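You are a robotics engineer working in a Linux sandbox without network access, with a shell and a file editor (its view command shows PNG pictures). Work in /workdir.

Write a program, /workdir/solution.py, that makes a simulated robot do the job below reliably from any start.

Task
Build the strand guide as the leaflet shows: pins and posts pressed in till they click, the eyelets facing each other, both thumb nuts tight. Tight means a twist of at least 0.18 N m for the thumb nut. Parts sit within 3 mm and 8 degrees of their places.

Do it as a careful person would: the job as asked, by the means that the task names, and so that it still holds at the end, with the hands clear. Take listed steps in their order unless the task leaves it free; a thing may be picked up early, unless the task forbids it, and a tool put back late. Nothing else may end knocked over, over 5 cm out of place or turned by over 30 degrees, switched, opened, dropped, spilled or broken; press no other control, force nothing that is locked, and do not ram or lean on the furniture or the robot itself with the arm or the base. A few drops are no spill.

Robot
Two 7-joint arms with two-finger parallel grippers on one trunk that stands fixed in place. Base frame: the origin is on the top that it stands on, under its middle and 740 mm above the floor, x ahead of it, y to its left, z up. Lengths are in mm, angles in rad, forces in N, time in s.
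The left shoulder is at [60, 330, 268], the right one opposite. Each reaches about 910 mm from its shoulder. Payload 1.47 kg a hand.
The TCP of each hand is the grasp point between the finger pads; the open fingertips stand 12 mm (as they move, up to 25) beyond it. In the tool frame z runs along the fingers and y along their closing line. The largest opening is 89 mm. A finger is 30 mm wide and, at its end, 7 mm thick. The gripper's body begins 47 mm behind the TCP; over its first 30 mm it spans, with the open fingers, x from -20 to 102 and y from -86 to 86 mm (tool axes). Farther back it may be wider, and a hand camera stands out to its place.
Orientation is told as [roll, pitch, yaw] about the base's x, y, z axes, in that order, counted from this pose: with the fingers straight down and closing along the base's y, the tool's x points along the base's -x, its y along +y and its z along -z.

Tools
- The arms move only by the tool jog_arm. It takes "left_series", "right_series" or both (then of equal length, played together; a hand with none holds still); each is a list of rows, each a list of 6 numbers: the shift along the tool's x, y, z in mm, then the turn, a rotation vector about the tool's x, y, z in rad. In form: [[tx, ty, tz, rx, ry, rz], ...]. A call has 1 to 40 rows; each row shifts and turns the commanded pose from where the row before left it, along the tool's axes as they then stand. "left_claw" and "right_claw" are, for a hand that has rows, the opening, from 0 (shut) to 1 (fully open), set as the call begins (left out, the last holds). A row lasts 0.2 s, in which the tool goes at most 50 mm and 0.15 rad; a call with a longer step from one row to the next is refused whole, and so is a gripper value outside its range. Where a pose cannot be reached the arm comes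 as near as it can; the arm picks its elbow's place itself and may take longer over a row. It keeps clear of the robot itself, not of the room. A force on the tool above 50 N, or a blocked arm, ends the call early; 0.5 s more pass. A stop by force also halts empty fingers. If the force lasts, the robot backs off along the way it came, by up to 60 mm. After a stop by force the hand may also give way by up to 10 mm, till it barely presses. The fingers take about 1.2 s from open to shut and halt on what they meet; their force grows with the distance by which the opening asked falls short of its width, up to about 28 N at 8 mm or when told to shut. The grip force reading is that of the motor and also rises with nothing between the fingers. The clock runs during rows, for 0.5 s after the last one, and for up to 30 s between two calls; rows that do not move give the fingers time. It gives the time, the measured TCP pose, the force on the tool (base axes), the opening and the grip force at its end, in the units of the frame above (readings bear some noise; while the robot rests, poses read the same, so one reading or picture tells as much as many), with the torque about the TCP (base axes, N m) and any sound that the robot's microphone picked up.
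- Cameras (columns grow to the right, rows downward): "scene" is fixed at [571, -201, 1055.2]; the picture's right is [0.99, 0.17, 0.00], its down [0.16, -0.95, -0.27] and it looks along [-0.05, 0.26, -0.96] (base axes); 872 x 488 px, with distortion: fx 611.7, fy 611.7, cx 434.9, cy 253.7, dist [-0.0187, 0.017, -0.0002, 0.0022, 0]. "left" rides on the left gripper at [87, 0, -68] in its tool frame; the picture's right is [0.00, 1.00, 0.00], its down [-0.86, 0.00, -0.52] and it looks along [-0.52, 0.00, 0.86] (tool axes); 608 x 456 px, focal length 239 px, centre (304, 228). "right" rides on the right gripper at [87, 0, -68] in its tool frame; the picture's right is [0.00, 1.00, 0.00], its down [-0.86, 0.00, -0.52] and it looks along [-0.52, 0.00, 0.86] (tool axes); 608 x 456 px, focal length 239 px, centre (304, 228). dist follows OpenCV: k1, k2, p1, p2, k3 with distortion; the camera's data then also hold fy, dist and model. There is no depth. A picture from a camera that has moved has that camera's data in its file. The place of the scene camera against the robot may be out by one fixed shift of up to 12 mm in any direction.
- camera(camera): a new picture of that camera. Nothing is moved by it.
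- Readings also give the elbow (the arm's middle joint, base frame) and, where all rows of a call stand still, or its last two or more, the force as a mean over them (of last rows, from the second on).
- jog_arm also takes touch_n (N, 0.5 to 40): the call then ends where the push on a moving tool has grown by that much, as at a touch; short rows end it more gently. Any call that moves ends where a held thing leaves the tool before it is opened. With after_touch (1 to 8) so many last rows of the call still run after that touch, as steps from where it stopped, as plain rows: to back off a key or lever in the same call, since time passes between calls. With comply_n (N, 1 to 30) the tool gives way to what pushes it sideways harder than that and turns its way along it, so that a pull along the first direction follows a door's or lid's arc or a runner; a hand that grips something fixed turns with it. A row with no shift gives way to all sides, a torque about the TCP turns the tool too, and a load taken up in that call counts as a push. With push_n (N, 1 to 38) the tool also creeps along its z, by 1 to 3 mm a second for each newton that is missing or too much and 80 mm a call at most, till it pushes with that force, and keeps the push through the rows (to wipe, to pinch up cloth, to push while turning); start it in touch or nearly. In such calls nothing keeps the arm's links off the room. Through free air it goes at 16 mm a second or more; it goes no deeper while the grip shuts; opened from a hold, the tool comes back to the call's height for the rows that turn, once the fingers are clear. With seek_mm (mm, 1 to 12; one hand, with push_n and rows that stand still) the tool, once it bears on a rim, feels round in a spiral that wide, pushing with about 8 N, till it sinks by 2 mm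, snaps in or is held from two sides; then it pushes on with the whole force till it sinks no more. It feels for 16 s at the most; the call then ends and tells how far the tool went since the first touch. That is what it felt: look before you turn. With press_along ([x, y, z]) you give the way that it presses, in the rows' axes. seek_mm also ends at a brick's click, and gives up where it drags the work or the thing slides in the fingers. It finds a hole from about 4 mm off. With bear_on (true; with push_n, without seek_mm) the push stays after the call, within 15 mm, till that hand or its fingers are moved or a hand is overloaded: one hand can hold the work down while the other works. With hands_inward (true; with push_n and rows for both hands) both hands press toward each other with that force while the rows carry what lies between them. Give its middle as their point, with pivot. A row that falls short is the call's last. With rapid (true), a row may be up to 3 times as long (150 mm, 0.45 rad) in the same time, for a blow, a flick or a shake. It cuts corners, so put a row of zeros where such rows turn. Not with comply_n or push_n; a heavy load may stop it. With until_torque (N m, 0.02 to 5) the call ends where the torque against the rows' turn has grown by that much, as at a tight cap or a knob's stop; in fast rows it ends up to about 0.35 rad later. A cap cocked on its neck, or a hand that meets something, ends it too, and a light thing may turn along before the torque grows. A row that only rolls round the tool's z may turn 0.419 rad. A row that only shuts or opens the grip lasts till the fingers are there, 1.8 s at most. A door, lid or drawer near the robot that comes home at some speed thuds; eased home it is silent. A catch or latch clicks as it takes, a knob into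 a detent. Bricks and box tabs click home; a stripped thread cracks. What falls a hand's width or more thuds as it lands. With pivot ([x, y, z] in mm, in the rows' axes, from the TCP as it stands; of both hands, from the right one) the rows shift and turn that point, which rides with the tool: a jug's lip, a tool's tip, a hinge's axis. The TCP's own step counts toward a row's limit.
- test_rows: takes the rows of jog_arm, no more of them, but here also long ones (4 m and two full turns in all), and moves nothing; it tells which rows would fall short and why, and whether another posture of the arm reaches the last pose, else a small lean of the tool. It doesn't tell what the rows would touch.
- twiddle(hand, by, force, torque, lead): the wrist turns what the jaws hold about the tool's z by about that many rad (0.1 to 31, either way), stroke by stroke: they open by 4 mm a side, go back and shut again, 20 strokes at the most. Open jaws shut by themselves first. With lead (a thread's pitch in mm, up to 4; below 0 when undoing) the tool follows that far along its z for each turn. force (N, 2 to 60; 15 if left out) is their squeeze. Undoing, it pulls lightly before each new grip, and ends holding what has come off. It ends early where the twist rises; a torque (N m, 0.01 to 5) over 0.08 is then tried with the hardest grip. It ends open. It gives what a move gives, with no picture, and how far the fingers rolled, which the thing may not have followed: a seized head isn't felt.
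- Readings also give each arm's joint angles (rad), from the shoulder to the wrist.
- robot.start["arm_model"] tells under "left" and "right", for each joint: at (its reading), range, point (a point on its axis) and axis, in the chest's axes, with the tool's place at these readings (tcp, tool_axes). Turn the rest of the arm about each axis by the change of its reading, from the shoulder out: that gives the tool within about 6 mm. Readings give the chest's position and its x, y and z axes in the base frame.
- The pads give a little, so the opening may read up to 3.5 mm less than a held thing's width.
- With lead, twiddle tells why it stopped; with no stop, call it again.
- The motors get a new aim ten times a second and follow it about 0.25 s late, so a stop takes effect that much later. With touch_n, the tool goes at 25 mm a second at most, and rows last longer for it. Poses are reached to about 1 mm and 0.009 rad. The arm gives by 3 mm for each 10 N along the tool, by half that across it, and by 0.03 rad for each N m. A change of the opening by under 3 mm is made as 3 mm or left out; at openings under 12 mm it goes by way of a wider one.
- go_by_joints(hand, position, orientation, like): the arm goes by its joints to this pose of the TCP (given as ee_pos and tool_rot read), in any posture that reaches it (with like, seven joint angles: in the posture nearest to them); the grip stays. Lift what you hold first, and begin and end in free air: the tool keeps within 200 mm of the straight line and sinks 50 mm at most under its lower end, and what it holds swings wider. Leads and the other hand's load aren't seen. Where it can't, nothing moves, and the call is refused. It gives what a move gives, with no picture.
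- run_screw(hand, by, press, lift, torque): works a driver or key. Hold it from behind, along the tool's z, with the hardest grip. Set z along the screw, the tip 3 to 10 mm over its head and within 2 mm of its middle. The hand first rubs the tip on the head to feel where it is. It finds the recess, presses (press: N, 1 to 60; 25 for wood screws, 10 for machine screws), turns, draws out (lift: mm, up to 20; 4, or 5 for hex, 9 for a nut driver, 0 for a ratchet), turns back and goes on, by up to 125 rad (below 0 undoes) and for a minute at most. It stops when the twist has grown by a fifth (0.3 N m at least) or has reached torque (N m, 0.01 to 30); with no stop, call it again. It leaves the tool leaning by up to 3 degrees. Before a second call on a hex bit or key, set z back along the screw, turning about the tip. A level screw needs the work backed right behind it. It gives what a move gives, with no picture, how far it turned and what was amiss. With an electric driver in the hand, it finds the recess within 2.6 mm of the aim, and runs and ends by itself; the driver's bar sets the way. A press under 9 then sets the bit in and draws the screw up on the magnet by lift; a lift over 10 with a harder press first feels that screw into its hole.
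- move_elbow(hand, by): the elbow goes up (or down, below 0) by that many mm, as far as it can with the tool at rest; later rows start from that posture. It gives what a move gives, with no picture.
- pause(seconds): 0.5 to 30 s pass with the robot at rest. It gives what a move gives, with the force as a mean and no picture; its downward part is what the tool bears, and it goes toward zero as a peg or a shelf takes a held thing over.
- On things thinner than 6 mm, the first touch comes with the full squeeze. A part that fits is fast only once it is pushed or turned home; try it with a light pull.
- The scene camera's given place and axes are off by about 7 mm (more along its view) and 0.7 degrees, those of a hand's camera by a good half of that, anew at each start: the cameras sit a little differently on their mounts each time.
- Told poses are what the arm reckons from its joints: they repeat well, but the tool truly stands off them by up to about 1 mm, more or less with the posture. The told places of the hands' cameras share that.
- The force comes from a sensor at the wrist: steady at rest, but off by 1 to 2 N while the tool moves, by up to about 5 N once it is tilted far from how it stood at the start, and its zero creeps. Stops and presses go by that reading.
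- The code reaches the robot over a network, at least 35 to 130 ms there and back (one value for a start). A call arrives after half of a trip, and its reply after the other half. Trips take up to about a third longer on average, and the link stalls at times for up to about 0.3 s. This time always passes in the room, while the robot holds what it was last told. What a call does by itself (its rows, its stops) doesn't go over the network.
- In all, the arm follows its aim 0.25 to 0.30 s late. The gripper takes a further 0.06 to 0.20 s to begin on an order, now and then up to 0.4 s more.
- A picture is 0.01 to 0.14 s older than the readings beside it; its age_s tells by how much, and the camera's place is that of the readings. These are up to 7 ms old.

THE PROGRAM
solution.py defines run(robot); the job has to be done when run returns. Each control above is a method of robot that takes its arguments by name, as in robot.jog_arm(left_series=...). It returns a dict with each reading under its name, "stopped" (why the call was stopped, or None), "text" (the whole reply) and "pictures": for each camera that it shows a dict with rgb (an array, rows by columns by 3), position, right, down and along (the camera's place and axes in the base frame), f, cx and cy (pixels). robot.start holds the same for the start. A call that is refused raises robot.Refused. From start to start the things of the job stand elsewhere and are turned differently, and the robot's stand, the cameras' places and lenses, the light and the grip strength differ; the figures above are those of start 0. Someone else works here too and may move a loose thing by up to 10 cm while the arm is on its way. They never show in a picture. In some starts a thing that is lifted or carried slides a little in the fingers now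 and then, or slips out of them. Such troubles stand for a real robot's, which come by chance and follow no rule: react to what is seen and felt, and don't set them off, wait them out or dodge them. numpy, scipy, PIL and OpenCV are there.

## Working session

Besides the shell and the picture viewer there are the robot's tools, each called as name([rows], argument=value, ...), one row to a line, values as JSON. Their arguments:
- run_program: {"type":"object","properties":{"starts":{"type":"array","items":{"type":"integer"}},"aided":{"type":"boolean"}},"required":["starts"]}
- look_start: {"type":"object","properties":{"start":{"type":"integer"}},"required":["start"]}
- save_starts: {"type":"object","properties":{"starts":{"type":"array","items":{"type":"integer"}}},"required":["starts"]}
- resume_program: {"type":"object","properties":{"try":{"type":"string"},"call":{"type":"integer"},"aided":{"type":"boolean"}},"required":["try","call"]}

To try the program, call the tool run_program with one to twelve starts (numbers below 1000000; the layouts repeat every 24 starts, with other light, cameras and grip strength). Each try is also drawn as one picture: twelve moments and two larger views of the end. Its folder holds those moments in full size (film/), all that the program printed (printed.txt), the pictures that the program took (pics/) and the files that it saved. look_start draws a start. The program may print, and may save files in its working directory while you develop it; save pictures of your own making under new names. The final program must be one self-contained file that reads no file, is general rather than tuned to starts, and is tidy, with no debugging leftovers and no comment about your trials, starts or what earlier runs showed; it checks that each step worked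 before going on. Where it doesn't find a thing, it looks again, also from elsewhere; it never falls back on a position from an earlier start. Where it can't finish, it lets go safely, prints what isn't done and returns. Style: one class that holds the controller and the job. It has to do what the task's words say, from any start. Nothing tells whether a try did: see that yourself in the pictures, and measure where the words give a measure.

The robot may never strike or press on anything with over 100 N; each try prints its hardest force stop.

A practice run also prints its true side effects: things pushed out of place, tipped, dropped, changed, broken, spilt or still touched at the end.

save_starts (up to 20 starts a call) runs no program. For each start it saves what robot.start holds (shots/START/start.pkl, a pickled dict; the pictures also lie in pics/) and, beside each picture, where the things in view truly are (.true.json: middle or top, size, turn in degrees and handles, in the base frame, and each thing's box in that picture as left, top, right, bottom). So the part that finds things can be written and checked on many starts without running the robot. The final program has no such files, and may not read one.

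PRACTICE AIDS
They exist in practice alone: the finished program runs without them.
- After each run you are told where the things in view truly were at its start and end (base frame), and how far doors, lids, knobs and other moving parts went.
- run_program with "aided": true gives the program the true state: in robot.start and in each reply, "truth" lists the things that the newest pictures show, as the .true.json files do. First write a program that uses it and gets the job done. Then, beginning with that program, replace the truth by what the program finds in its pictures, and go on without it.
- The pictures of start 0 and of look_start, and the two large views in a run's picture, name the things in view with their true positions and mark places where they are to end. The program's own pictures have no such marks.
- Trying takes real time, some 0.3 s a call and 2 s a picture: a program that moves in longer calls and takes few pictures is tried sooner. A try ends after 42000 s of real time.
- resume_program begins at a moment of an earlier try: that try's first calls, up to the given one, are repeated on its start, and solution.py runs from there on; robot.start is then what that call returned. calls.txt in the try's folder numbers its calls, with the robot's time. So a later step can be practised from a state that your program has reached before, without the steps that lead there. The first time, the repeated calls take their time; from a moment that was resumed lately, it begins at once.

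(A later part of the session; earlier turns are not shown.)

```bash
cd /workdir && sed -n 1,330p src/d_job.py
```

```text
    def use(self, hand, swung=None):
        """Makes this the working hand."""
        self.park(other_hand(hand))
        if swung is not None and swung != self.swung[hand]:
            self.swing(hand)

    # ------------------------------------------------------------ looking

    def look(self, hand):
        picture = self.robot.camera(camera=hand)["pictures"][hand]
        if self.carried:
            self.carried.pose = self.tool(self.carried.hand) @ self.carried.held
        view = make_view(picture, self.tool(hand), self.opening(hand), self.mount[hand])
        view.hand = hand
        return view

    def look_down(self, target, distance, heading=None, liked_lean=0.38):
        """A view of a place from above, by the working hand or the nearer one that gets there."""
        hands = sorted(HANDS, key=lambda hand: abs(target[1] - self.arms[hand].point[0, 1]))
        for hand in [self.carried.hand] if self.carried else hands:
            self.use(hand)
            if not self.carried and self.opening(hand) < 80:
                self.grip(hand, FULL_OPENING)
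            if self.hover(hand, target, distance, heading, liked_lean):
                return self.look(hand)
        raise Trouble("no hand can look at %s" % np.round(target))

    def screens(self, without=None):
        """The things that may stand in the way of a view."""
        return self.things(without) + [self.leaflet] * bool(self.leaflet)

    def block_leaflet(self, view):
        if not self.leaflet:
            return
        corners = LEAFLET_SECTIONS[self.leaflet.kind]
        section = np.linspace(corners, np.roll(corners, 1, 0), 12).reshape(-1, 2)
        points = [(x * LEAFLET_WIDTH, y, z) for x in np.linspace(-0.5, 0.5, 15) for y, z in section]
        cover(view.blocked, view, apply(self.leaflet.pose, np.array(points)), 1)

    def find_bench(self, views):
        """Finds the leaflet, the base and the trays; tells whether all are there."""
        def best(items, least):
            return sorted((item for item in items if merit(item) > least), key=merit, reverse=True)

        if not self.leaflet:
            found = [item for kind in LEAFLET_SECTIONS
                     for item in find_large(views, kind, 0, (350, 100), 300)]
            self.leaflet = next(iter(best(found, 0.5)), None)
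        for view in views:
            self.block_leaflet(view)
        self.base, self.trays = None, []
        screens = self.screens()
        found = find_large(views, "base", 0, (450, 0), 350, 3, screens)
        self.base = next(iter(best(found, 0.42)), None)
        found = find_large(views, "tray", 0, (500, 0), 520, 6, screens)
        self.trays = best([item for item in found if item.fit > 0.28], 0.42)[:2]
        return self.leaflet and self.base and len(self.trays) == 2

    def survey(self):
        """Finds everything, and gauges both hand cameras on the empty base."""
        for hand in HANDS:
            self.shift(hand, UP * max(0, 400 - self.tool(hand)[2, 3]))
        views = []
        for hand, target in LOOKOUTS:
            self.use(hand)
            if self.hover(hand, target, 500):
                views.append(self.look(hand))
                if len(views) > 1 and self.find_bench(views):
                    break
        if not self.base or not self.trays:
            raise Trouble("the base and the trays are not in sight")
        for hand in reversed(HANDS):
            self.gauge(hand)
            for view in views:
                view.pose = view.told @ self.mount[view.hand]
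            if self.leaflet:
                fit([view for view in views if view.hand == hand], self.leaflet, (), LEVEL,
                    (7, 5, 3, 2, 1.5))
        for tray in sorted(self.trays, key=lambda item: -item.pose[1, 3]):
            view = self.look_down(tray.pose[:3, 3], 290)
            for found in find_large([view], "tray", 0, tray.pose[:3, 3], 120):
                if found.fit > 0.25:
                    tray.pose = found.pose
            self.take_stock(view, tray.pose[:3, 3], 180)
        for kind in HANDLING:
            self.search(kind)
        for kind in PRESSED:
            row = sorted(tuple(part.pose[:2, 3]) for part in self.loose(kind))
            if len(row) > 1:
                along = np.subtract(row[-1], row[0])
                pose = frame(*np.mean(row, 0), 0, np.arctan2(along[1], along[0]))
                self.racks.append(thing("rack", pose, [(0, 0, 0, RACK_TOP, norm(along) / 2 + 22, 15)]))

    def gauge(self, hand):
        """Works out how the hand's camera sits, from views of the base from several sides."""
        self.use(hand)
        views = []
        for turn, distance in ((-1.6, 280), (0.0, 230), (-1.6, 190), (3.1, 230)):
            middle = self.base.pose[:3, 3]
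            if self.hover(hand, middle, distance, yaw_of(self.base.pose) + turn):
                views.append(self.look(hand))
                if len(views) == 1:
                    self.find_base(views[0])
        self.mount[hand], pose = fit_mount(views, self.base.pose)
        self.shift_base(pose)

    def shift_base(self, pose):
        self.base.pose = pose
        for part in self.parts:
            if part.place:
                part.pose = self.seat(part)

    def find_base(self, view):
        """Finds the base in a view although it may have been moved."""
        self.block_leaflet(view)
        found = find_large([view], "base", 0, self.base.pose[:3, 3], 130, 1, self.screens(self.base))
        if not found or found[0].fit < 0.2:
            raise Trouble("the base is not in sight")
        self.shift_base(found[0].pose)

    def track_base(self, view):
        """Pins the base down from a close view; tells whether it is still about where it was."""
        base = thing("base", self.base.pose)
        base.fit = locate(view, base, self.screens(self.base), 5, 0.03)
        still = norm(base.pose[:3, 3] - self.base.pose[:3, 3]) < 2.5
        if base.fit < (0.3 if still else 0.42):
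            return False
        self.shift_base(base.pose)
        return True

    def measure_base(self, hand):
        if not self.track_base(self.look(hand)):
            raise Trouble("the base is not where it was")

    def ground(self, place):
        """The height of the table, a tray's floor or the base at a place."""
        for tray in self.trays:
            if (abs(apply(inv(tray.pose), place[None])[0, :2]) < TRAY_HALF).all():
                return TRAY_FLOOR
        return BASE_TOP if gap_to(self.base, place[None] * (1, 1, 0))[0] < 0 else 0.0

    def loose(self, kind):
        return [part for part in self.parts if part.kind == kind and not part.place]

    def missing(self, kind):
        return sum(k == kind for k, _ in STEPS) - sum(part.kind == kind for part in self.parts)

    def take_stock(self, view, middle, reach):
        """Notes afresh which loose parts stand round a place."""
        self.parts = [part for part in self.parts if part.place or not in_sight(view, part)
                      or norm(part.pose[:2, 3] - middle[:2]) > reach]
        for kind, (least_fit, least_colour) in LEAST.items():
            if not self.missing(kind):
                continue
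            height, screens = HANDLING[kind].waits, self.screens()
            found = (find_large([view], kind, height, middle, reach, 1, screens) if kind == "guard"
                     else find_small(view, kind, height, middle, reach, screens))
            for part in sorted(found, key=merit, reverse=True):
                place = part.pose[:3, 3]
                if (part.fit > least_fit and part.colour > least_colour and self.missing(kind)
                        and all(gap_to(other, place[None])[0] > 2 for other in self.parts)):
                    eye, level = view.pose[:3, 3], self.ground(place)
                    level = height if level == TRAY_FLOOR else level
                    part.pose[:3, 3] += (place - eye) * (level - height) / (height - eye[2])
                    self.parts.append(part)

    def search(self, kind):
        """Looks over the bench from several sides till all parts of a kind are known."""
        near, dismissed = self.lost_at, []
        places = [item.pose[:3, 3] for item in self.trays + [self.base]]
        if near is not None:
            places = [near] + sorted(places, key=lambda place: norm(place - near))
        for heading, place in product((None, 0.0, 2.1, -2.1), places):
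            if not self.missing(kind):
                break
            view = self.look_down(place, 300, heading)
            if near is None:
                self.take_stock(view, place, 230)
            if self.missing(kind):
                self.find_stray(view, kind, place, dismissed)
        self.lost_at = None

    def find_stray(self, view, kind, near, dismissed):
        """Looks closely at what may be a fallen part, till one is found."""
        self.block_leaflet(view)
        eye, guards = view.pose[:3, 3], []
        if kind == "guard":
            for height in (2, 20, 40):
                guards += find_large([view], kind, height, near, 200, 1, self.screens())
            rays = [guard.pose[:3, 3] - eye for guard in sorted(guards, key=merit)[-1:]]
        else:
            rays = odd_spots(view, kind, self.things(), near + 15 * UP, 120, 2)
        for ray in rays:
            spot = near
            for _ in range(2):
                spot = eye + ray * (self.ground(spot) + 14 - eye[2]) / ray[2]
            if norm(spot - near) < 260 and all(norm(spot - other) > 15 for other in dismissed):
                part = self.inspect(kind, spot, guards)
                if part:
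                    return self.adopt(part)
                dismissed.append(spot)

    def inspect(self, kind, spot, guards):
        """How a part of that kind lies at a spot, seen from three sides; None where none does."""
        views = []
        try:
            for heading in (0.0, 2.1, -2.1):
                views.append(self.look_down(spot, 220 if guards else 165, heading, -0.15))
                self.block_leaflet(views[-1])
        except Trouble:
            if len(views) < 2:
                return None
        if guards:
            options = [examine_guard(views, guard, self.screens()) for guard in guards]
        else:
            sights = [(view.pose[:3, 3], ray) for view in views
                      for ray in odd_spots(view, kind, self.things(), spot, 25, 1)]
            options = examine(views, kind, meeting(sights, spot), self.screens())

        def likelihood(item):
            middle, lowest = bounds(item)
            return merit(item) - 0.04 * max(self.ground(middle) - 1.5 - lowest, 0)

        part = max(options, key=likelihood)
        part.hand = views[-1].hand
        return part if part.fit > 0.15 and part.colour > 0.6 else None

    def adopt(self, part):
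        """Lists a part that was found again: loose, or fallen onto a free place of its kind."""
        middle, lowest = bounds(part)
        if abs(lowest - self.ground(middle)) < 3:
            part.pose = raised(part.pose, self.ground(middle) - lowest)
        part.stray = True
        for kind, place in STEPS:
            if kind == part.kind and not self.placed(kind, place):
                offset = inv(self.seat(part, place)) @ part.pose
                aligned = kind in ROUND or abs(offset[1, 0]) < 0.15
                if (norm(offset[:2, 3]) < 3 and offset[2, 3] < HANDLING[kind].entered
                        and tilt_of(offset) < 0.15 and aligned):
                    self.seat_part(part, place, False)
        self.parts.append(part)

    # ------------------------------------------------------------ choosing a grasp

    def seat(self, part, place=None):
        tight = part.kind == "nut" and part.fast
        height = NUT_TIGHT_HEIGHT if tight else HANDLING[part.kind].sits
        return self.base.pose @ frame(*(place or part.place), height)

    def seat_part(self, part, place, clicked):
        part.place = place
        part.fast = clicked if part.kind in PRESSED else part.kind != "nut"
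        part.pose = self.seat(part)

    def rate_reach(self, hand, swung, poses, opening, part):
        """The cost of coming down to each of these tool poses from the carrying height."""
        high = poses.copy()
        high[:, 2, 3] = CARRY_HEIGHT
        cost, joints = self.rate(hand, np.vstack([poses, high]), swung, opening, part)
        return cost.reshape(2, -1).max(0), joints[len(poses):]

    def rate_take(self, hand, swung, part, grasps, width, wide):
        """The cost of taking a part in each of these grasps."""
        poses = part.pose @ grasps
        slope = abs(poses[:, 2, 1])
        lowest = apply(poses, finger_points(width))[..., 2].min(1) - self.ground(bounds(part)[0])
        cost = 40 * slope ** 2 + 4 * np.maximum(2 - lowest, 0) + 3 * (swung != self.swung[hand])
        cost += 0.01 * abs(part.pose[1, 3] - self.arms[hand].point[0, 1])
        for name, yaw in self.tried:
            cost += 2 * (name == hand) + 8 * np.cos(yaw_of(poses) - yaw) ** 8
        fair = (slope < 0.4) & (poses[:, 2, 2] < -0.6) & (lowest > -3)
        cost[~fair] = 1000
        if fair.any():
            cost[fair] += self.rate_reach(hand, swung, poses[fair], wide, part)[0]
        return cost

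    def plan(self, part, place):
        """The cheapest way to take a part and to set it: the hand, its posture and its grasp."""
        handling = HANDLING[part.kind]
        stances = list(product(LEANS, (0, -4, 4) if part.kind == "roller" else (0,)))
        turns = np.array([0, np.pi]) if part.kind == "post" else HEADINGS
        axis = frame(*part.solids[-1][:2])
        grasps = np.vstack([axis @ frame(yaw=turns) @ stance(handling, *s) for s in stances])
        extra = [3 * abs(lean) + 6 * lean ** 2 + 0.1 * abs(offset) for lean, offset in stances]
        options = []
        for hand, swung in POSTURES:
            cost = self.rate_take(hand, swung, part, grasps, handling.width, handling.wide)
            put = self.rate_reach(hand, swung, self.seat(part, place) @ grasps, handling.loose, part)[0]
            if part.kind != "guard":
                put = np.repeat(put.reshape(len(stances), -1).min(1), len(turns))
            cost += put + np.repeat(extra, len(turns))
            options.append(Record(cost=cost.min(), hand=hand, swung=swung, grasp=grasps[cost.argmin()],
                                  width=handling.width, wide=handling.wide, by_foot=False))
        if handling.foot and tilt_of(part.pose) > 0.6:
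            options += self.plan_by_foot(part)
        return min(options, key=lambda option: option.cost)

    def plan_by_foot(self, part):
        """Ways to take a fallen part by its foot, so that the other hand can take it over."""
        grasps, shares = foot_grasps(part.kind)
        turns = np.arange(4) * np.pi / 2 if part.kind == "post" else HEADINGS
        grasps = (frame(yaw=turns)[:, None] @ grasps).reshape(-1, 4, 4)
        width = HANDLING[part.kind].foot[2]
        extra = 15 + 12 * (1 - np.tile(shares, len(turns))) + 4 * (1 + (part.pose @ grasps)[:, 2, 2])
        options = []
        for (hand, swung), wide in product(POSTURES, (width + 16, width + 9)):
            cost = self.rate_take(hand, swung, part, grasps, width, wide) + extra - wide / 4 + width / 4
            options.append(Record(cost=cost.min(), hand=hand, swung=swung, grasp=grasps[cost.argmin()],
                                  width=width, wide=wide, by_foot=True))
        return options

    # ------------------------------------------------------------ taking and setting parts

    def come_over(self, hand, pose):
        high = raised(pose, CARRY_HEIGHT - pose[2, 3])
        if not self.go(hand, high):
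            raise Trouble("the hand cannot get over its place")

    def rise(self, hand):
        self.shift(hand, UP * max(0, CARRY_HEIGHT - self.aim[hand][2, 3]), step=20)

    def reach_down(self, hand, pose, height, what):
        """Lowers the open fingers round a part from that height, feeling for what is in the way."""
        self.move(hand, raised(pose, height))
        self.settle(hand, raised(pose, height))
        for _ in range(2):
            if not self.shift(hand, -UP * height / 2, step=5, touch_n=8):
                if self.tool(hand)[2, 3] > pose[2, 3] + 2.5:
                    raise Trouble("the fingers met something beside the %s" % what)
```

```bash
cd /workdir && sed -n 331,660p src/d_job.py
```

```text
                self.shift(hand, UP)

    def pick(self, kind, place):
        """Takes a loose part of that kind, in a grasp that suits its place on the base."""
        loose = self.loose(kind)
        if not loose:
            raise Trouble("no loose %s is in sight" % kind)
        part = min(loose, key=lambda item: (not item.stray, norm((item.pose - self.base.pose)[:, 3])))
        way = self.plan(part, place)
        hand, level = way.hand, tilt_of(part.pose) < 0.01
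        self.tried.append((hand, yaw_of(part.pose @ way.grasp)))
        self.use(hand, way.swung)
        self.grip(hand, way.wide)
        self.come_over(hand, part.pose @ way.grasp)
        self.move(hand, raised(part.pose @ way.grasp, 42), step=25)
        try:
            swivel = 0.06 * (kind not in ROUND)
            if level and locate(self.look(hand), part, self.screens(part), 6, swivel) < 0.25:
                raise Trouble("the %s is not where it was" % kind)
            self.reach_down(hand, part.pose @ way.grasp, 30, kind)
            self.grasp(hand, part, way.width, way.wide)
        except Trouble:
            self.forget(part)
            raise
        part.by_foot = way.by_foot
        self.draw_out(hand)
        self.rise(hand)

    def grasp(self, hand, part, width, wide):
        """Shuts the fingers on a part, and notes how it sits in them."""
        self.grip(hand, 0)
        if not self.holds(hand, width):
            self.grip(hand, wide)
            raise Trouble("the fingers missed the %s" % part.kind)
        part.hand, part.width, self.tried = hand, width, []
        part.held = inv(self.tool(hand)) @ part.pose
        part.held[1, 3] -= apply(part.held, np.array([[*part.solids[-1][:2], 0]]))[0, 1]
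        self.carried = part

    def plan_meeting(self, part):
        """The joint angles in which the hand with a part meets the other, and the other's grasp."""
        giver, taker, handling = part.hand, other_hand(part.hand), HANDLING[part.kind]
        spin = 0 if part.kind == "post" else np.arctan2(-part.held[1, 0], part.held[1, 1])
        height = max(0, handling.foot[1] + 3.5 - handling.tips)
        grasps = frame(z=height, yaw=spin + np.array([0, np.pi])) @ stance(handling, 0, 0)
        turns = Rotation.random(1000, random_state=0).as_matrix()
        poses = np.array([rigid(axes, place) for axes in turns for place in MEETING_PLACES
                          if axes[2, 2] > -0.3])
        cost, joints = self.rate(giver, poses @ inv(part.held), False, part.width, part)
        middles, radii, _ = arm_spheres(self.arms[giver], joints)
        options = []
        for grasp in grasps:
            total = cost + 0.01 * poses[:, 2, 3]
            for back in (frame(z=-90), frame()):
                reach, postures = self.rate(taker, poses @ grasp @ back, False, 50, part, alone=True)
                total = total + reach
            others = arm_spheres(self.arms[taker], postures)[0]
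            apart = norm(middles[:, :, None] - others[:, None], axis=-1) - radii - radii[:, None]
            total += 20 * ramp(apart.min((1, 2)), 50, 0)
            options.append(Record(cost=total.min(), joints=joints[total.argmin()], grasp=grasp))
        return min(options, key=lambda option: option.cost)

    def hand_over(self):
        """Passes a part that is held by its foot to the other hand, which takes it upright."""
        part = self.carried
        giver, taker, handling = part.hand, other_hand(part.hand), HANDLING[part.kind]
        self.park(taker)
        if self.swung["left"]:
            self.swing("left")
            self.park(taker)
        self.grip(taker, handling.wide)
        way = self.plan_meeting(part)
        if not self.follow(giver, way.joints):
            raise Trouble("the hands cannot meet")
        self.call("pause", seconds=0.5)
        part.pose = self.tool(giver) @ part.held
        pose = part.pose @ way.grasp
        if not self.go(taker, pose @ frame(z=-90)):
            raise Trouble("the hands cannot meet")
        self.move(taker, pose @ frame(z=-35), step=15)
        self.settle(taker, pose @ frame(z=-35))
        self.shift(taker, 35 * pose[:3, 2], step=4, touch_n=6)
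        if norm(self.tool(taker)[:3, 3] - pose[:3, 3]) > 4:
            raise Trouble("the hands cannot meet")
        wide = part.width + 16
        self.grasp(taker, part, handling.width, handling.wide)
        part.by_foot = False
        self.grip(giver, wide)
        self.withdraw()
        self.park(giver)

    def withdraw(self):
        """Takes the hands apart and up from the work."""
        if norm((self.aim["left"] - self.aim["right"])[:, 3]) < 200:
            for hand in sorted(HANDS, key=lambda hand: self.aim[hand][2, 2], reverse=True):
                self.back_off(hand, 70)
        for hand in HANDS:
            self.rise(hand)

    def draw_out(self, hand):
        """Draws the gripped part out from under the leaflet, where that overhangs it."""
        if not self.leaflet:
            return
        x, y, _, top, a, b = self.carried.solids[0]
        rim = apply(self.carried.pose, border(x, y, top, a, b, 5)[0])
        ways = np.c_[np.cos(HEADINGS), np.sin(HEADINGS), 0 * HEADINGS]
        for length in range(0, 101, 10):
            room = gap_to(self.leaflet, rim + length * ways[:, None]).min(1)
            if room.max() > 15:
                break
        if length:
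            self.shift(hand, 2.5 * UP)
            self.shift(hand, length * ways[room.argmax()], step=5)

    def put(self, place):
        """Sets the carried part on its place."""
        part = self.carried
        hand, kind, handling = part.hand, part.kind, HANDLING[part.kind]
        turns = frame(yaw={"post": np.array([0, np.pi]), "guard": np.zeros(1)}.get(kind, HEADINGS))
        poses = self.seat(part, place) @ turns @ inv(part.held)
        cost, joints = self.rate_reach(hand, self.swung[hand], poses, handling.loose, part)
        middle = self.base.pose[:3, 3] - self.base.pose[:3, 1] * 60
        cost += 0.01 * norm(apply(poses, CAMERA_PLACE[None])[:, 0, :2] - middle[:2], axis=1)
        cost += sum(3 * np.cos((yaw_of(poses) - yaw) / 2) ** 16 for _, yaw in self.tried)
        turn = turns[(cost + 0.1 * abs(joints - self.joints(hand)).max(1)).argmin()]

        def goal(height=0.0):
            return raised(self.seat(part, place) @ turn @ inv(part.held), height)

        self.tried.append((hand, yaw_of(goal())))
        self.come_over(hand, goal())
        for height in (handling.travel + 12, handling.travel + 5):
            self.measure_base(hand)
            self.move(hand, goal(height), step=15)
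        self.settle(hand, goal(handling.travel + 5))
        self.feed(hand, goal()[2, 3])
        self.carried, self.tried = None, []
        self.seat_part(part, place, self.clicked)
        self.grip(hand, handling.loose)
        self.rise(hand)

    def feed(self, hand, level):
        """Feels the carried part onto its seat, where the TCP is at that level."""
        kind, zero = self.carried.kind, self.force(hand)

        def enters():
            self.press(hand, zero, 10, level - 3)
            return self.clicked or self.tool(hand)[2, 3] - level < HANDLING[kind].entered

        self.clicked = False
        if not enters():
            self.ease(hand, zero)
            self.call("jog_arm", **{hand + "_series": [[0.0] * 6] * 3}, push_n=10, seek_mm=4,
                      press_along=(-self.aim[hand][2, :3]).tolist())
            self.aim[hand][:3, 3] = self.tool(hand)[:3, 3]
            if not enters():
                self.ease(hand, zero)
                raise Trouble("the %s does not go on" % kind)
        if kind in PRESSED:
            slanted = kind == "pin" and abs(self.aim[hand][2, 0]) > 0.1
            self.press(hand, zero, 18 if slanted else 38, level - 3)
        self.ease(hand, zero)

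    def press(self, hand, zero, most, floor):
        """Lowers the hand till a click, that force or that height.

        A hand that holds a part gives way to the sides; an empty one keeps its line.
        """
        contact, line_ = np.inf, self.tool(hand)[:2, 3]
        for _ in range(30):
            force, place = self.force(hand) - zero, self.tool(hand)[:3, 3]
            if self.clicked or force[2] > most or place[2] < floor + 1:
                break
            if norm(force) < 2.5 and place[2] < contact - 2:
                self.shift(hand, UP * (floor - place[2]), step=2, touch_n=4)
                contact = self.tool(hand)[2, 3]
            else:
                aside = force[:2] / 2.2 if self.carried else line_ - place[:2]
                self.shift(hand, (*aside, -3 if self.carried and most > 10 else -2))

    def ease(self, hand, zero):
        """Gives way till the hand no longer pushes."""
        self.move(hand, rigid(self.aim[hand][:3, :3], self.tool(hand)[:3, 3]))
        for _ in range(6):
            force = self.force(hand) - zero
            if norm(force) < 3:
                break
            self.shift(hand, force / 3)

    def confirm(self, part):
        """Checks that a part is seen on its seat, and forgets it where it is not."""
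        view = self.look(part.hand)
        for heading in (0.0, 2.0, -2.0):
            seen = thing(part.kind, part.pose)
            if self.track_base(view):
                seen.pose = part.pose
                seen.fit = locate(view, seen, self.screens(part), 3)
                if (seen.fit > (0.15 if part.kind == "pin" else 0.33)
                        and norm(seen.pose[:3, 3] - part.pose[:3, 3]) < 3):
                    return
            view = self.look_down(part.pose[:3, 3], 200, heading)
        self.forget(part)
        raise Trouble("the %s is not seen on its place" % part.kind)

    # ------------------------------------------------------------ making parts fast

    def push_home(self, part):
        """Presses on the top of a pin or post with the shut fingertips till it clicks."""
        top = part.solids[-1][3] + tip_depth(0)
        poses = frame(z=top, yaw=HEADINGS) @ rigid(leaning(0), 0)
        options = []
        for hand, swung in POSTURES:
            cost = self.rate_reach(hand, swung, part.pose @ poses, 0, part)[0]
            total = cost.min() + 3 * (swung != self.swung[hand]) + (hand != part.hand)
            options.append(Record(cost=total, hand=hand, swung=swung, grasp=poses[cost.argmin()]))
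        way = min(options, key=lambda option: option.cost)
        hand = part.hand = way.hand
        self.use(hand, way.swung)
        self.grip(hand, 0)
        self.come_over(hand, part.pose @ way.grasp)
        self.measure_base(hand)
        pose = part.pose @ way.grasp
        self.move(hand, raised(pose, 15), step=15)
        self.settle(hand, raised(pose, 15))
        zero, self.clicked = self.force(hand), False
        self.press(hand, zero, 42, pose[2, 3] - 3)
        part.fast = self.clicked or self.tool(hand)[2, 3] < pose[2, 3] + 1
        self.ease(hand, zero)
        self.rise(hand)
        if not part.fast:
            raise Trouble("the %s did not click" % part.kind)

    def tighten(self, nut):
        """Runs a nut down its stud till it is tight."""
        handling = HANDLING["nut"]
        upright = frame(z=2, yaw=HEADINGS) @ stance(handling, 0, 0)
        options = []
        for hand, swung in POSTURES:
            cost, joints = self.rate_reach(hand, swung, raised(nut.pose @ upright, -7),
                                           handling.loose, nut)
            for count, toil in ((16, 0), (11, 10), (7, 13), (4, 19), (3, 26)):
                sweeps = (np.arange(len(HEADINGS))[:, None] - np.arange(count)) % len(HEADINGS)
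                total = (cost[sweeps].max(1) + 100 * (np.ptp(joints[sweeps, 6], axis=1) > 3.2)
                         + toil + 3 * (swung != self.swung[hand]) + (hand != nut.hand))
                options.append(Record(cost=total.min(), hand=hand, swung=swung, count=count,
                                      grasp=upright[total.argmin()]))
        way = min(options, key=lambda option: option.cost)
        hand, stroke = way.hand, np.radians(10) * (way.count - 1)
        nut.hand = hand
        self.use(hand, way.swung)
        self.grip(hand, handling.loose)
        self.come_over(hand, nut.pose @ way.grasp)
        self.move(hand, raised(nut.pose @ way.grasp, 28), step=25)
        self.measure_base(hand)
        self.reach_down(hand, nut.pose @ way.grasp, 20, "nut")
        start, by = self.aim[hand], 15.0 if stroke > 2.5 else stroke
        for turned in np.arange(by, 100, by):
            self.spare_leaflet(hand)
            self.call("twiddle", hand=hand, by=float(by), force=15, torque=0.25, lead=PITCH)
            self.aim[hand] = self.tool(hand)
            if "torque" in (self.state["stopped"] or ""):
                break
            self.move(hand, raised(start, -min(4.5, turned * PITCH / 2 / np.pi)))
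        else:
            raise Trouble("the nut does not get tight")
        nut.fast = True
        nut.pose = self.seat(nut)
        self.rise(hand)

    # ------------------------------------------------------------ the job

    def placed(self, kind, place):
        return next((part for part in self.parts if (part.kind, part.place) == (kind, place)), None)

    def install(self, kind, place):
        """Does what is still to be done for one part."""
        self.search(kind)
        if not self.placed(kind, place):
            if not self.carried:
                self.pick(kind, place)
            if self.carried.by_foot:
                self.hand_over()
            self.put(place)
        part = self.placed(kind, place)
        if not part.fast:
            (self.tighten if kind == "nut" else self.push_home)(part)
        self.confirm(part)

    def insist(self, kind, place):
        """Tries one step several times, looking afresh at the base after each trouble."""
        for attempt in range(ATTEMPTS):
            try:
                if attempt:
                    self.withdraw()
                    view = self.look_down(self.base.pose[:3, 3], 280)
                    if not self.track_base(view):
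                        self.find_base(view)
                return self.install(kind, place)
            except Trouble as trouble:
                print("Setback: %s." % trouble)
        raise Trouble("the %s could not be set" % kind)

    def build(self):
        steps = list(STEPS)
        try:
            self.survey()
            while steps:
                self.insist(*steps[0])
                steps.pop(0)
        except Trouble as trouble:
            print("Stopped: %s. Not done: %s." % (trouble, ", ".join(kind for kind, _ in steps)))
        self.carried = None
        for hand in HANDS:
            self.rise(hand)
            self.park(hand)


def run(robot):
    StrandGuide(robot).build()
```

```bash
cd /workdir && cat src/b_vision.py
```

```text
# ---------------------------------------------------------------- pictures

def make_view(picture, tool, opening, mount):
    """A hand camera's picture, made ready for colour and edge searches."""
    left, _, right = np.linalg.svd(np.array([picture[k] for k in ("right", "down", "along")]).T)
    view = Record(told=rigid(left @ right, picture["position"]), f=picture["f"], tool=tool,
                  centre=np.array([picture["cx"], picture["cy"]]), opening=opening)
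    view.pose = view.told @ mount
    rgb = np.asarray(picture["rgb"], np.float32)
    tone = np.sqrt(cv2.GaussianBlur(rgb, (0, 0), 0.6) + 8)
    dx, dy = (cv2.Scharr(tone, -1, *order) / 32 for order in ((1, 0), (0, 1)))
    view.edges = np.dstack([(dx * dx).sum(2), (dx * dy).sum(2), (dy * dy).sum(2)])
    view.soft_edges = cv2.GaussianBlur(view.edges, (0, 0), 0.9)
    view.grain = 0.1 + 2 * np.sqrt(np.median(view.edges[..., 0]))
    red, green, blue = np.log(cv2.blur(rgb, (3, 3)) + 8).transpose(2, 0, 1)
    view.colour = np.stack([red - green - 0.12, blue - green + 0.28, green - 5])
    table = (abs(view.colour[:2]) < 0.12).all(0)
    if table.mean() > 0.03:
        view.colour -= np.median(view.colour[:, table], axis=1)[:, None, None]
    view.blocked = np.zeros(rgb.shape[:2], np.uint8)
    for x, y, bottom, top, a, b in finger_solids(opening):
        corners = [(x + i * (a + 3), y + j * (b + 3), z)
                   for i in (-1, 1) for j in (-1, 1) for z in (max(bottom, -60), top + 3)]
        cover(view.blocked, view, apply(tool, np.array(corners)), 1)
    view.blocked[int(0.88 * len(rgb)):] = 1
    return view


def project(view, points, pose=None):
    pose = view.pose if pose is None else pose
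    local = (points - pose[:3, 3]) @ pose[:3, :3]
    return local[..., :2] / np.maximum(local[..., 2:], 1) * view.f + view.centre


def cover(image, view, points, value):
    """Paints over the part of a picture that these points span."""
    ahead = points[(points - view.pose[:3, 3]) @ view.pose[:3, 2] > 15]
    if len(ahead):
        cv2.fillConvexPoly(image, cv2.convexHull(project(view, ahead).astype(np.int32)), value)


def in_sight(view, item):
    """Whether the whole top of a part lies in the free part of the picture."""
    x, y, _, top, a, b = FACES[item.kind]
    pixels = project(view, apply(item.pose, border(x, y, top, a + 6, b and b + 6, 10)[0]))
    return (sample(view.blocked.astype(np.float32), pixels[None]) == 0).all()


def sample(image, pixels, mode=cv2.INTER_LINEAR):
    """Values at rows of pixels; not a number outside the picture."""
    rows = [cv2.remap(image, pixels[i:i + 30000].astype(np.float32), None, mode,
                      borderValue=(np.nan,) * 4) for i in range(0, len(pixels), 30000)]
    return np.concatenate(rows)


def chart(view, kind):
    """How much each pixel looks like that kind of thing, the table's colour being the norm."""
    warm, cool, light = view.colour
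    blue = ramp(cool, 0.45, 0.6)
    grey = ramp(cool, 0.06, 0.17) * ramp(warm, -0.33, -0.25) * ramp(warm, 0.1, 0) * (1 - blue)
    looks = {
        "roller": lambda: ramp(warm, 0.15, 0.35),
        "post": lambda: blue,
        "tray": lambda: ramp(warm, -0.2, -0.3) * (1 - blue),
        "guard": lambda: ramp(cool, -0.08, -0.18) * ramp(warm, -0.15, -0.05),
        "sleeve": lambda: -light / 0.6,
        "nut": lambda: np.maximum(ramp(cool, -0.2, -0.5) * ramp(warm, -0.15, -0.05), light / 0.4),
        "pin": lambda: grey,
    }.get(kind, lambda: grey * ramp(light, -0.9, -0.5))()
    return np.where(view.blocked, np.nan, looks).astype(np.float32)


def footprint(kind, margin):
    """Points that have a thing's colour, and points beside it that have not."""
    if kind in LEAFLET_SECTIONS:
        bend, top, foot = LEAFLET_SECTIONS[kind]
        ahead = (top - bend) / norm(top - bend)
        back, length = ((foot - bend) / norm(foot - bend), 200) if bend[1] > 50 else (-ahead, 0)
        rims = [border(0, 150 - length / 2, 0, LEAFLET_WIDTH / 2 + m, 150 + length / 2 + m, 50)[0]
                for m in (-margin, margin)]
        return [np.c_[x, bend + np.outer(np.maximum(y, 0), ahead) - np.outer(np.minimum(y, 0), back)]
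                for x, y, _ in (rim.T for rim in rims)]
    x, y, _, top, a, b = FACES[kind]
    if b:
        return [border(x, y, top, a + m, b + m, (a + b) / 8)[0] for m in (-margin, margin)]
    return [border(x, y, top, r, 0, r / 2)[0] for r in (0.72 * a, a + margin)]


def contrast(views, kind, poses, margin):
    """For each pose: how much more of the thing's colour lies within its border than round it."""
    charts = [chart(view, kind) for view in views]
    means = []
    for points in footprint(kind, margin):
        world = apply(poses, points).astype(np.float32)
        values = np.stack([sample(c, project(v, world)) for v, c in zip(views, charts)])
        seen = np.isfinite(values)
        means.append(np.nansum(values, (0, 2)) / np.maximum(seen.sum((0, 2)), 1))
        means[-1][seen.any(0).mean(1) < 0.6] = np.nan
    return np.nan_to_num(means[0] - means[1], nan=-1)


def spread(pose, reach, step, turns=(0.0,)):
    """Poses on a level grid round one pose."""
    line_ = np.arange(-int(reach / step), int(reach / step) + 1) * step
    x, y, turn = (a.ravel() for a in np.meshgrid(line_, line_, turns))
    poses = frame(yaw=turn) @ rigid(pose[:3, :3], 0)
    poses[:, :3, 3] = pose[:3, 3] + np.c_[x, y, 0 * x]
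    return poses


def peaks(poses, scores, least, apart, count):
    """The best poses that lie apart from each other."""
    scores, found = scores.copy(), []
    while len(found) < count and scores.max() > least:
        found.append(poses[scores.argmax()])
        scores[norm(poses[:, :2, 3] - found[-1][:2, 3], axis=1) < apart] = -1
    return found


def outline(view, item, others):
    """The thing's edges that the camera sees: points and tangents in the thing's own frame."""
    eye = view.pose[:3, 3]
    own_eye = apply(inv(item.pose), eye[None])[0]
    step = max(2.0, 3 * norm(own_eye) / view.f)
    pieces = [border(*mark, step) for mark in MARKS.get(item.kind, [])]
    if item.kind == "post":
        ring = border(EYELET.height, 0, np.sign(own_eye[0]) * EYELET.out, EYELET.radius, 0, step / 2)
        pieces.append([column[:, ::-1] for column in ring])
    if item.kind in LEAFLET_SECTIONS:
        bend, top, foot = LEAFLET_SECTIONS[item.kind]
        for p, q in ((bend, top), (foot, bend)):
            if (own_eye[1:] - p) @ (p[1] - q[1], q[0] - p[0]) > 0:
                half = LEAFLET_WIDTH / 2
                face = np.array([(-half, *p), (half, *p), (half, *q), (-half, *q)])
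                pieces += [line(m, n, 12) for m, n in zip(face, np.roll(face, 1, 0))]
    for x, y, bottom, top, a, b in item.solids:
        pace = max(step, (a + b) / 30)
        pieces += [border(x, y, z, a, b, pace) for z in (bottom, top)]
        if b:
            sides = [(x + i * a, y + j * b) for i in (-1, 1) for j in (-1, 1)]
        else:
            toward = own_eye[:2] - (x, y)
            angle = np.arccos(min(1, a / max(norm(toward), 1e-6)))
            sides = [(x + a * np.cos(t), y + a * np.sin(t))
                     for t in np.arctan2(toward[1], toward[0]) + np.array([-angle, angle])]
        pieces += [line((*side, bottom), (*side, top), pace) for side in sides]
    if not pieces:
        return np.zeros((0, 3)), np.zeros((0, 3))
    points, tangents = merged(pieces)
    world = apply(item.pose, points)
    pixels = project(view, world)
    runs = norm(project(view, apply(item.pose, points + tangents)) - pixels, axis=1)
    depth = (world - eye) @ view.pose[:3, 2]
    size = np.array(view.blocked.shape[::-1]) * (1, 0.88)
    shown = (pixels > 4).all(1) & (pixels < size - 4).all(1) & (runs * depth > 0.3 * view.f)
    shown &= ~hidden(world, eye, item.pose, item.solids, -0.2)
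    shown &= ~hidden(world, eye, view.tool, finger_solids(view.opening), 1.0)
    for other in others:
        if other.kind in LEAFLET_SECTIONS:
            share = np.linspace(0.02, 0.8, 14)[:, None, None]
            shown &= gap_to(other, world + share * (eye - world)).min(0) > 0
        elif other.kind not in ("tray", "guard", "rack"):
            shown &= ~hidden(world, eye, other.pose, other.solids, -0.2 if other.kind == "base" else 1)
    return points[shown], tangents[shown]


def crossing(view, poses, points, tangents):
    """Where edge points fall in the picture, and the directions across the edges there."""
    pixels = project(view, apply(poses, points))
    along = project(view, apply(poses, points + 0.5 * tangents)) - pixels
    along /= norm(along, axis=-1, keepdims=True) + 1e-9
    return pixels, along[..., ::-1] * (1, -1)


def strength(tensor, across):
    x, y = across[..., 0], across[..., 1]
    power = tensor[..., 0] * x * x + 2 * tensor[..., 1] * x * y + tensor[..., 2] * y * y
    return np.sqrt(np.maximum(np.nan_to_num(power), 0))


def match(view, item, poses, others=(), soft=True):
    """For each pose: how well the picture's edges follow the thing's outline (0 to 1)."""
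    points, tangents = outline(view, item, others)
    if len(points) < 12:
        return np.zeros(len(poses))
    pixels, across = crossing(view, poses, points, tangents)
    tensor = sample(view.soft_edges if soft else view.edges, pixels)
    over, along = strength(tensor, across), strength(tensor, across[..., ::-1] * (1, -1))
    return ((over - along) / (over + along + view.grain)).mean(1)


def edge_offsets(view, pixels, across, reach):
    """How far off each point the nearest strong edge lies, and how far to trust it."""
    steps = np.arange(-reach - 1, reach + 1.1, 0.5)
    places = pixels[:, None] + across[:, None] * steps[:, None]
    profile = strength(sample(view.edges, places, cv2.INTER_CUBIC), across[:, None])
    inner = profile[:, 2:-2]
    crest = (inner >= profile[:, 1:-3]) & (inner >= profile[:, 3:-1])
    rating = crest * inner * np.exp(-0.7 * (steps[2:-2] / reach) ** 2)
    rows, best = np.arange(len(pixels)), rating.argmax(1) + 2
    before, peak, after = (profile[rows, best + i] for i in (-2, 0, 2))
    fine = np.clip((after - before) / (2 * np.maximum(2 * peak - before - after, 1e-6)), -0.5, 0.5)
    return steps[best] + fine, ramp(rating.max(1), 0.6 * view.grain, 2.5 * view.grain)


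def fit(views, item, others=(), freedom=LEVEL, reaches=(3, 2, 1.5, 1.5)):
    """Moves the thing's pose till its outline lies on the pictures' edges.

    `freedom` gives the likely error of each shift and turn in the thing's frame.
    """
    moves = np.diag(np.array(freedom, float))
    moves = moves[moves.any(1)]
    start, amounts = item.pose, np.zeros(len(moves))
    for reach in reaches:
        slopes, misses, trust = [], [], []
        for view in views:
            points, tangents = outline(view, item, others)
            if len(points) < 6:
                continue
            pixels, across = crossing(view, item.pose, points, tangents)
            offsets, weights = edge_offsets(view, pixels, across, reach)
            nudged = [project(view, apply(item.pose @ screw(0.01 * m), points)) for m in moves]
            slopes.append(100 * ((np.array(nudged) - pixels) * across).sum(2).T)
            misses.append(offsets)
            trust.append(weights)
        if not slopes:
            break
        slopes, misses, trust = (np.concatenate(a) for a in (slopes, misses, trust))
        step = np.zeros(len(moves))
        for scale in (reach, reach / 2, reach / 3, reach / 3):
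            weights = trust / (1 + ((misses - slopes @ step) / scale) ** 2)
            step = np.linalg.solve((slopes.T * weights) @ slopes + np.eye(len(moves)),
                                   (slopes.T * weights) @ misses - amounts)
        amounts += step
        item.pose = start @ screw(amounts @ moves)


def fit_mount(views, pose):
    """The camera's seat on the hand and the base's pose that agree with all these views."""
    sights = []
    for view in views:
        guesses = [thing("base", raised(pose, by)) for by in range(-16, 17, 4)]
        base = max(guesses, key=lambda guess: locate(view, guess, (), 16, 0.03))
        fit([view], base, (), (10, 10, 5, 0.01, 0.01, 0.3), (4, 3, 2, 1.5, 1.5))
        if match(view, base, base.pose[None], soft=False)[0] > 0.42:
            points = outline(view, base, ())[0]
            sights.append((view, points, project(view, apply(base.pose, points))))
    if len(sights) < 2:
        raise Trouble("the base is not seen well enough to gauge the camera")

    def unpack(values):
        return screw(values[:6] * MOUNT_ERRORS), pose @ frame(*values[6:8], 0, values[8] / 100)

    def misses(values):
        mount, base_pose = unpack(values)
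        return np.concatenate([values[:6]] + [
            (project(view, apply(base_pose, points), view.told @ mount) - pixels).ravel()
            * 6 / np.sqrt(len(points)) for view, points, pixels in sights])

    return unpack(least_squares(misses, np.zeros(9)).x)


def locate(view, item, others=(), reach=6.0, swivel=0.0):
    """Pins the thing down near where it is taken to be; returns how well its outline fits."""
    size = max(np.hypot(*solid[4:]) for solid in item.solids)
    pace = max(0.8, 1.3 * norm(view.pose[:3, 3] - item.pose[:3, 3]) / view.f)
    count = int(swivel * size / pace / 1.5)
    poses = spread(item.pose, reach, pace, np.linspace(-swivel, swivel, 2 * count + 1)
                   if count else (0.0,))
    scores = match(view, item, poses, others)
    if scores.any():
        item.pose = poses[scores.argmax()]
        fit([view], item, others, LEVEL * (1, 1, 0, 0, 0, item.kind not in ROUND))
    return match(view, item, item.pose[None], others, soft=False)[0]


def find_large(views, kind, height, middle, reach, count=1, others=()):
    """The likeliest things of a large, cornered kind, with how well outline and colour fit."""
    span, step, margin = (np.pi, 12, 14) if kind in FACES else (2 * np.pi, 20, 25)
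    poses = spread(frame(*middle[:2], height), reach, step, np.arange(0, span, np.pi / 15))
    found = []
    for rough in peaks(poses, contrast(views, kind, poses, margin), 0.2, 120, count):
        guesses, options = [rough], []
        if kind in FACES:
            turn = np.pi / 2 if kind == "tray" else np.pi
            guesses.append(rough @ frame(y=2 * FACES[kind][1], yaw=turn))
        for view, pose in product(views, guesses):
            for reach, step, turn, margin in ((24, 6, 0.05, 12), (6, 2, 0.015, 5)):
                near = spread(pose, reach, step, turn * np.arange(-3, 4))
                ratings = contrast([view], kind, near, margin)
                pose = near[ratings.argmax()]
            item = thing(kind, pose)
            fit([view], item, others, LEVEL + (0, 0, 1, 0.003, 0.003, 0), (5, 3, 2, 1.5))
            item.fit, item.colour = match(view, item, item.pose[None], others)[0], ratings.max()
            item.pose = frame(*item.pose[:2, 3], height, yaw_of(item.pose))
            options.append(item)
        found.append(max(options, key=merit))
    return found


def merit(item):
    return item.fit + item.colour / 4


def find_small(view, kind, height, middle, reach, others):
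    """Upright parts of a small kind round a place, each with its outline's fit."""
    poses = spread(frame(*middle[:2], height), reach, 3, (0, np.pi / 3, 2 * np.pi / 3)
                   if kind == "post" else (0,))
    scores = contrast([view], kind, poses, 9)
    found = []
    for pose in peaks(poses, scores, 0.15, 22, 12):
        item = thing(kind, pose)
        item.fit = locate(view, item, others, 9, 1.6 * (kind == "post"))
        item.colour = contrast([view], kind, item.pose[None], 9)[0]
        found.append(item)
    return found


def odd_spots(view, kind, others, near, reach, count):
    """Lines of sight to small unknown things with that kind's colour, best near a point."""
    known = view.blocked.copy()
    for item in others:
        solids = item.solids + [(x, y, z, z, a, b) for x, y, z, a, b in MARKS.get(item.kind, [])]
        for x, y, bottom, top, a, b in solids:
            spots = [(x, y, a + 2, b and b + 2)] if a + b < 30 else [
                (x + i * a, y + j * b, 5, 0) for i in (-1, 1) for j in (-1, 1)]
            for x, y, a, b in spots:
                cover(known, view, apply(item.pose, hull([(x, y, bottom, top + 1, a, b)])), 1)
    scale = view.f / norm(near - view.pose[:3, 3])
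    power = view.edges[..., :1] + view.edges[..., 2:]
    edges = view.edges / (power + 25 * view.grain ** 2) * (1 - known)[..., None]
    xx, xy, yy = cv2.GaussianBlur(edges, (0, 0), 8 * scale).transpose(2, 0, 1)
    corners = np.sqrt(np.maximum((xx + yy) / 2 - np.hypot((xx - yy) / 2, xy), 0))
    colour = ramp(np.nan_to_num(chart(view, kind)), 0.2, 1) * (1 - known)
    colour = ramp(cv2.GaussianBlur(colour, (0, 0), 6 * scale), 0, 0.5)
    offsets = np.dstack(np.indices(known.shape)[::-1]) - project(view, near)
    odd = corners * colour / (1 + (norm(offsets, axis=2) / scale / reach) ** 2)
    rays = []
    while len(rays) < count and odd.max() > 0.02:
        pixel = np.unravel_index(odd.argmax(), odd.shape)[::-1]
        rays.append(view.pose[:3, :3] @ [*(pixel - view.centre) / view.f, 1])
        cv2.circle(odd, tuple(map(int, pixel)), int(24 * scale), 0, -1)
    return rays


def examine(views, kind, middle, others):
    """The attitude in which a part near that point best explains several close views."""
    charts = [np.clip(np.nan_to_num(chart(view, kind), nan=0.5), 0, 1) for view in views]
    inside = hull([(x, y, bottom + 1.5, top - 1.5, a - 1.5, b and b - 1.5)
                   for x, y, bottom, top, a, b in SOLIDS[kind]])[::3]
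    shifts = frame(*np.reshape(np.meshgrid(*[np.arange(-4, 5.0)] * 3), (3, -1)))

    def rate(item, poses, soft):
        points = apply(poses, inside)
        colour = np.mean([np.nan_to_num(sample(c, project(view, points))).mean(1)
                          for view, c in zip(views, charts)], 0)
        edges = np.mean([match(view, item, poses, others, soft) for view in views], 0)
        best = (edges + colour / 4).argmax()
        item.pose, item.fit, item.colour = poses[best], edges[best], colour[best]

    options = []
    for spin, tilt in RESTS[kind]:
        span = 2 * np.pi if 0 < tilt < np.pi else 0.1 if kind in ROUND else np.pi
        items = [thing(kind, frame(*middle, yaw) @ centred(kind, spin, tilt))
                 for yaw in np.arange(0, span, np.pi / 9)]
        for item in items:
            rate(item, frame(*2.2 * shifts[:, :3, 3].T) @ item.pose, True)
        for item in sorted(items, key=merit)[-2:]:
            rate(item, frame(*0.7 * shifts[:, :3, 3].T) @ item.pose, True)
            sway = 0.15 if 0 < tilt < np.pi else 0
            fit(views, item, others, (5, 5, 5, sway, sway, 0.15 * (kind not in ROUND)),
                (4, 3, 2, 2, 1.5, 1.5))
            rate(item, item.pose[None], False)
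            item.fit -= 0.03 * (0 < tilt < np.pi)
            options.append(item)
    return options


def examine_guard(views, rough, others):
    """The pose of a fallen guard that best explains several views, from a rough, level one."""
    options = [thing("guard", raised(rough.pose, by)) for by in (-6, 0, 6)]
    for guard in options:
        fit(views, guard, others, (10, 10, 10, 0.15, 0.15, 0.1), (10, 8, 6, 4, 3, 2, 1.5, 1.5))
        guard.fit = np.mean([match(view, guard, guard.pose[None], others, False) for view in views])
        guard.colour = 1.0
    return max(options, key=merit)
```

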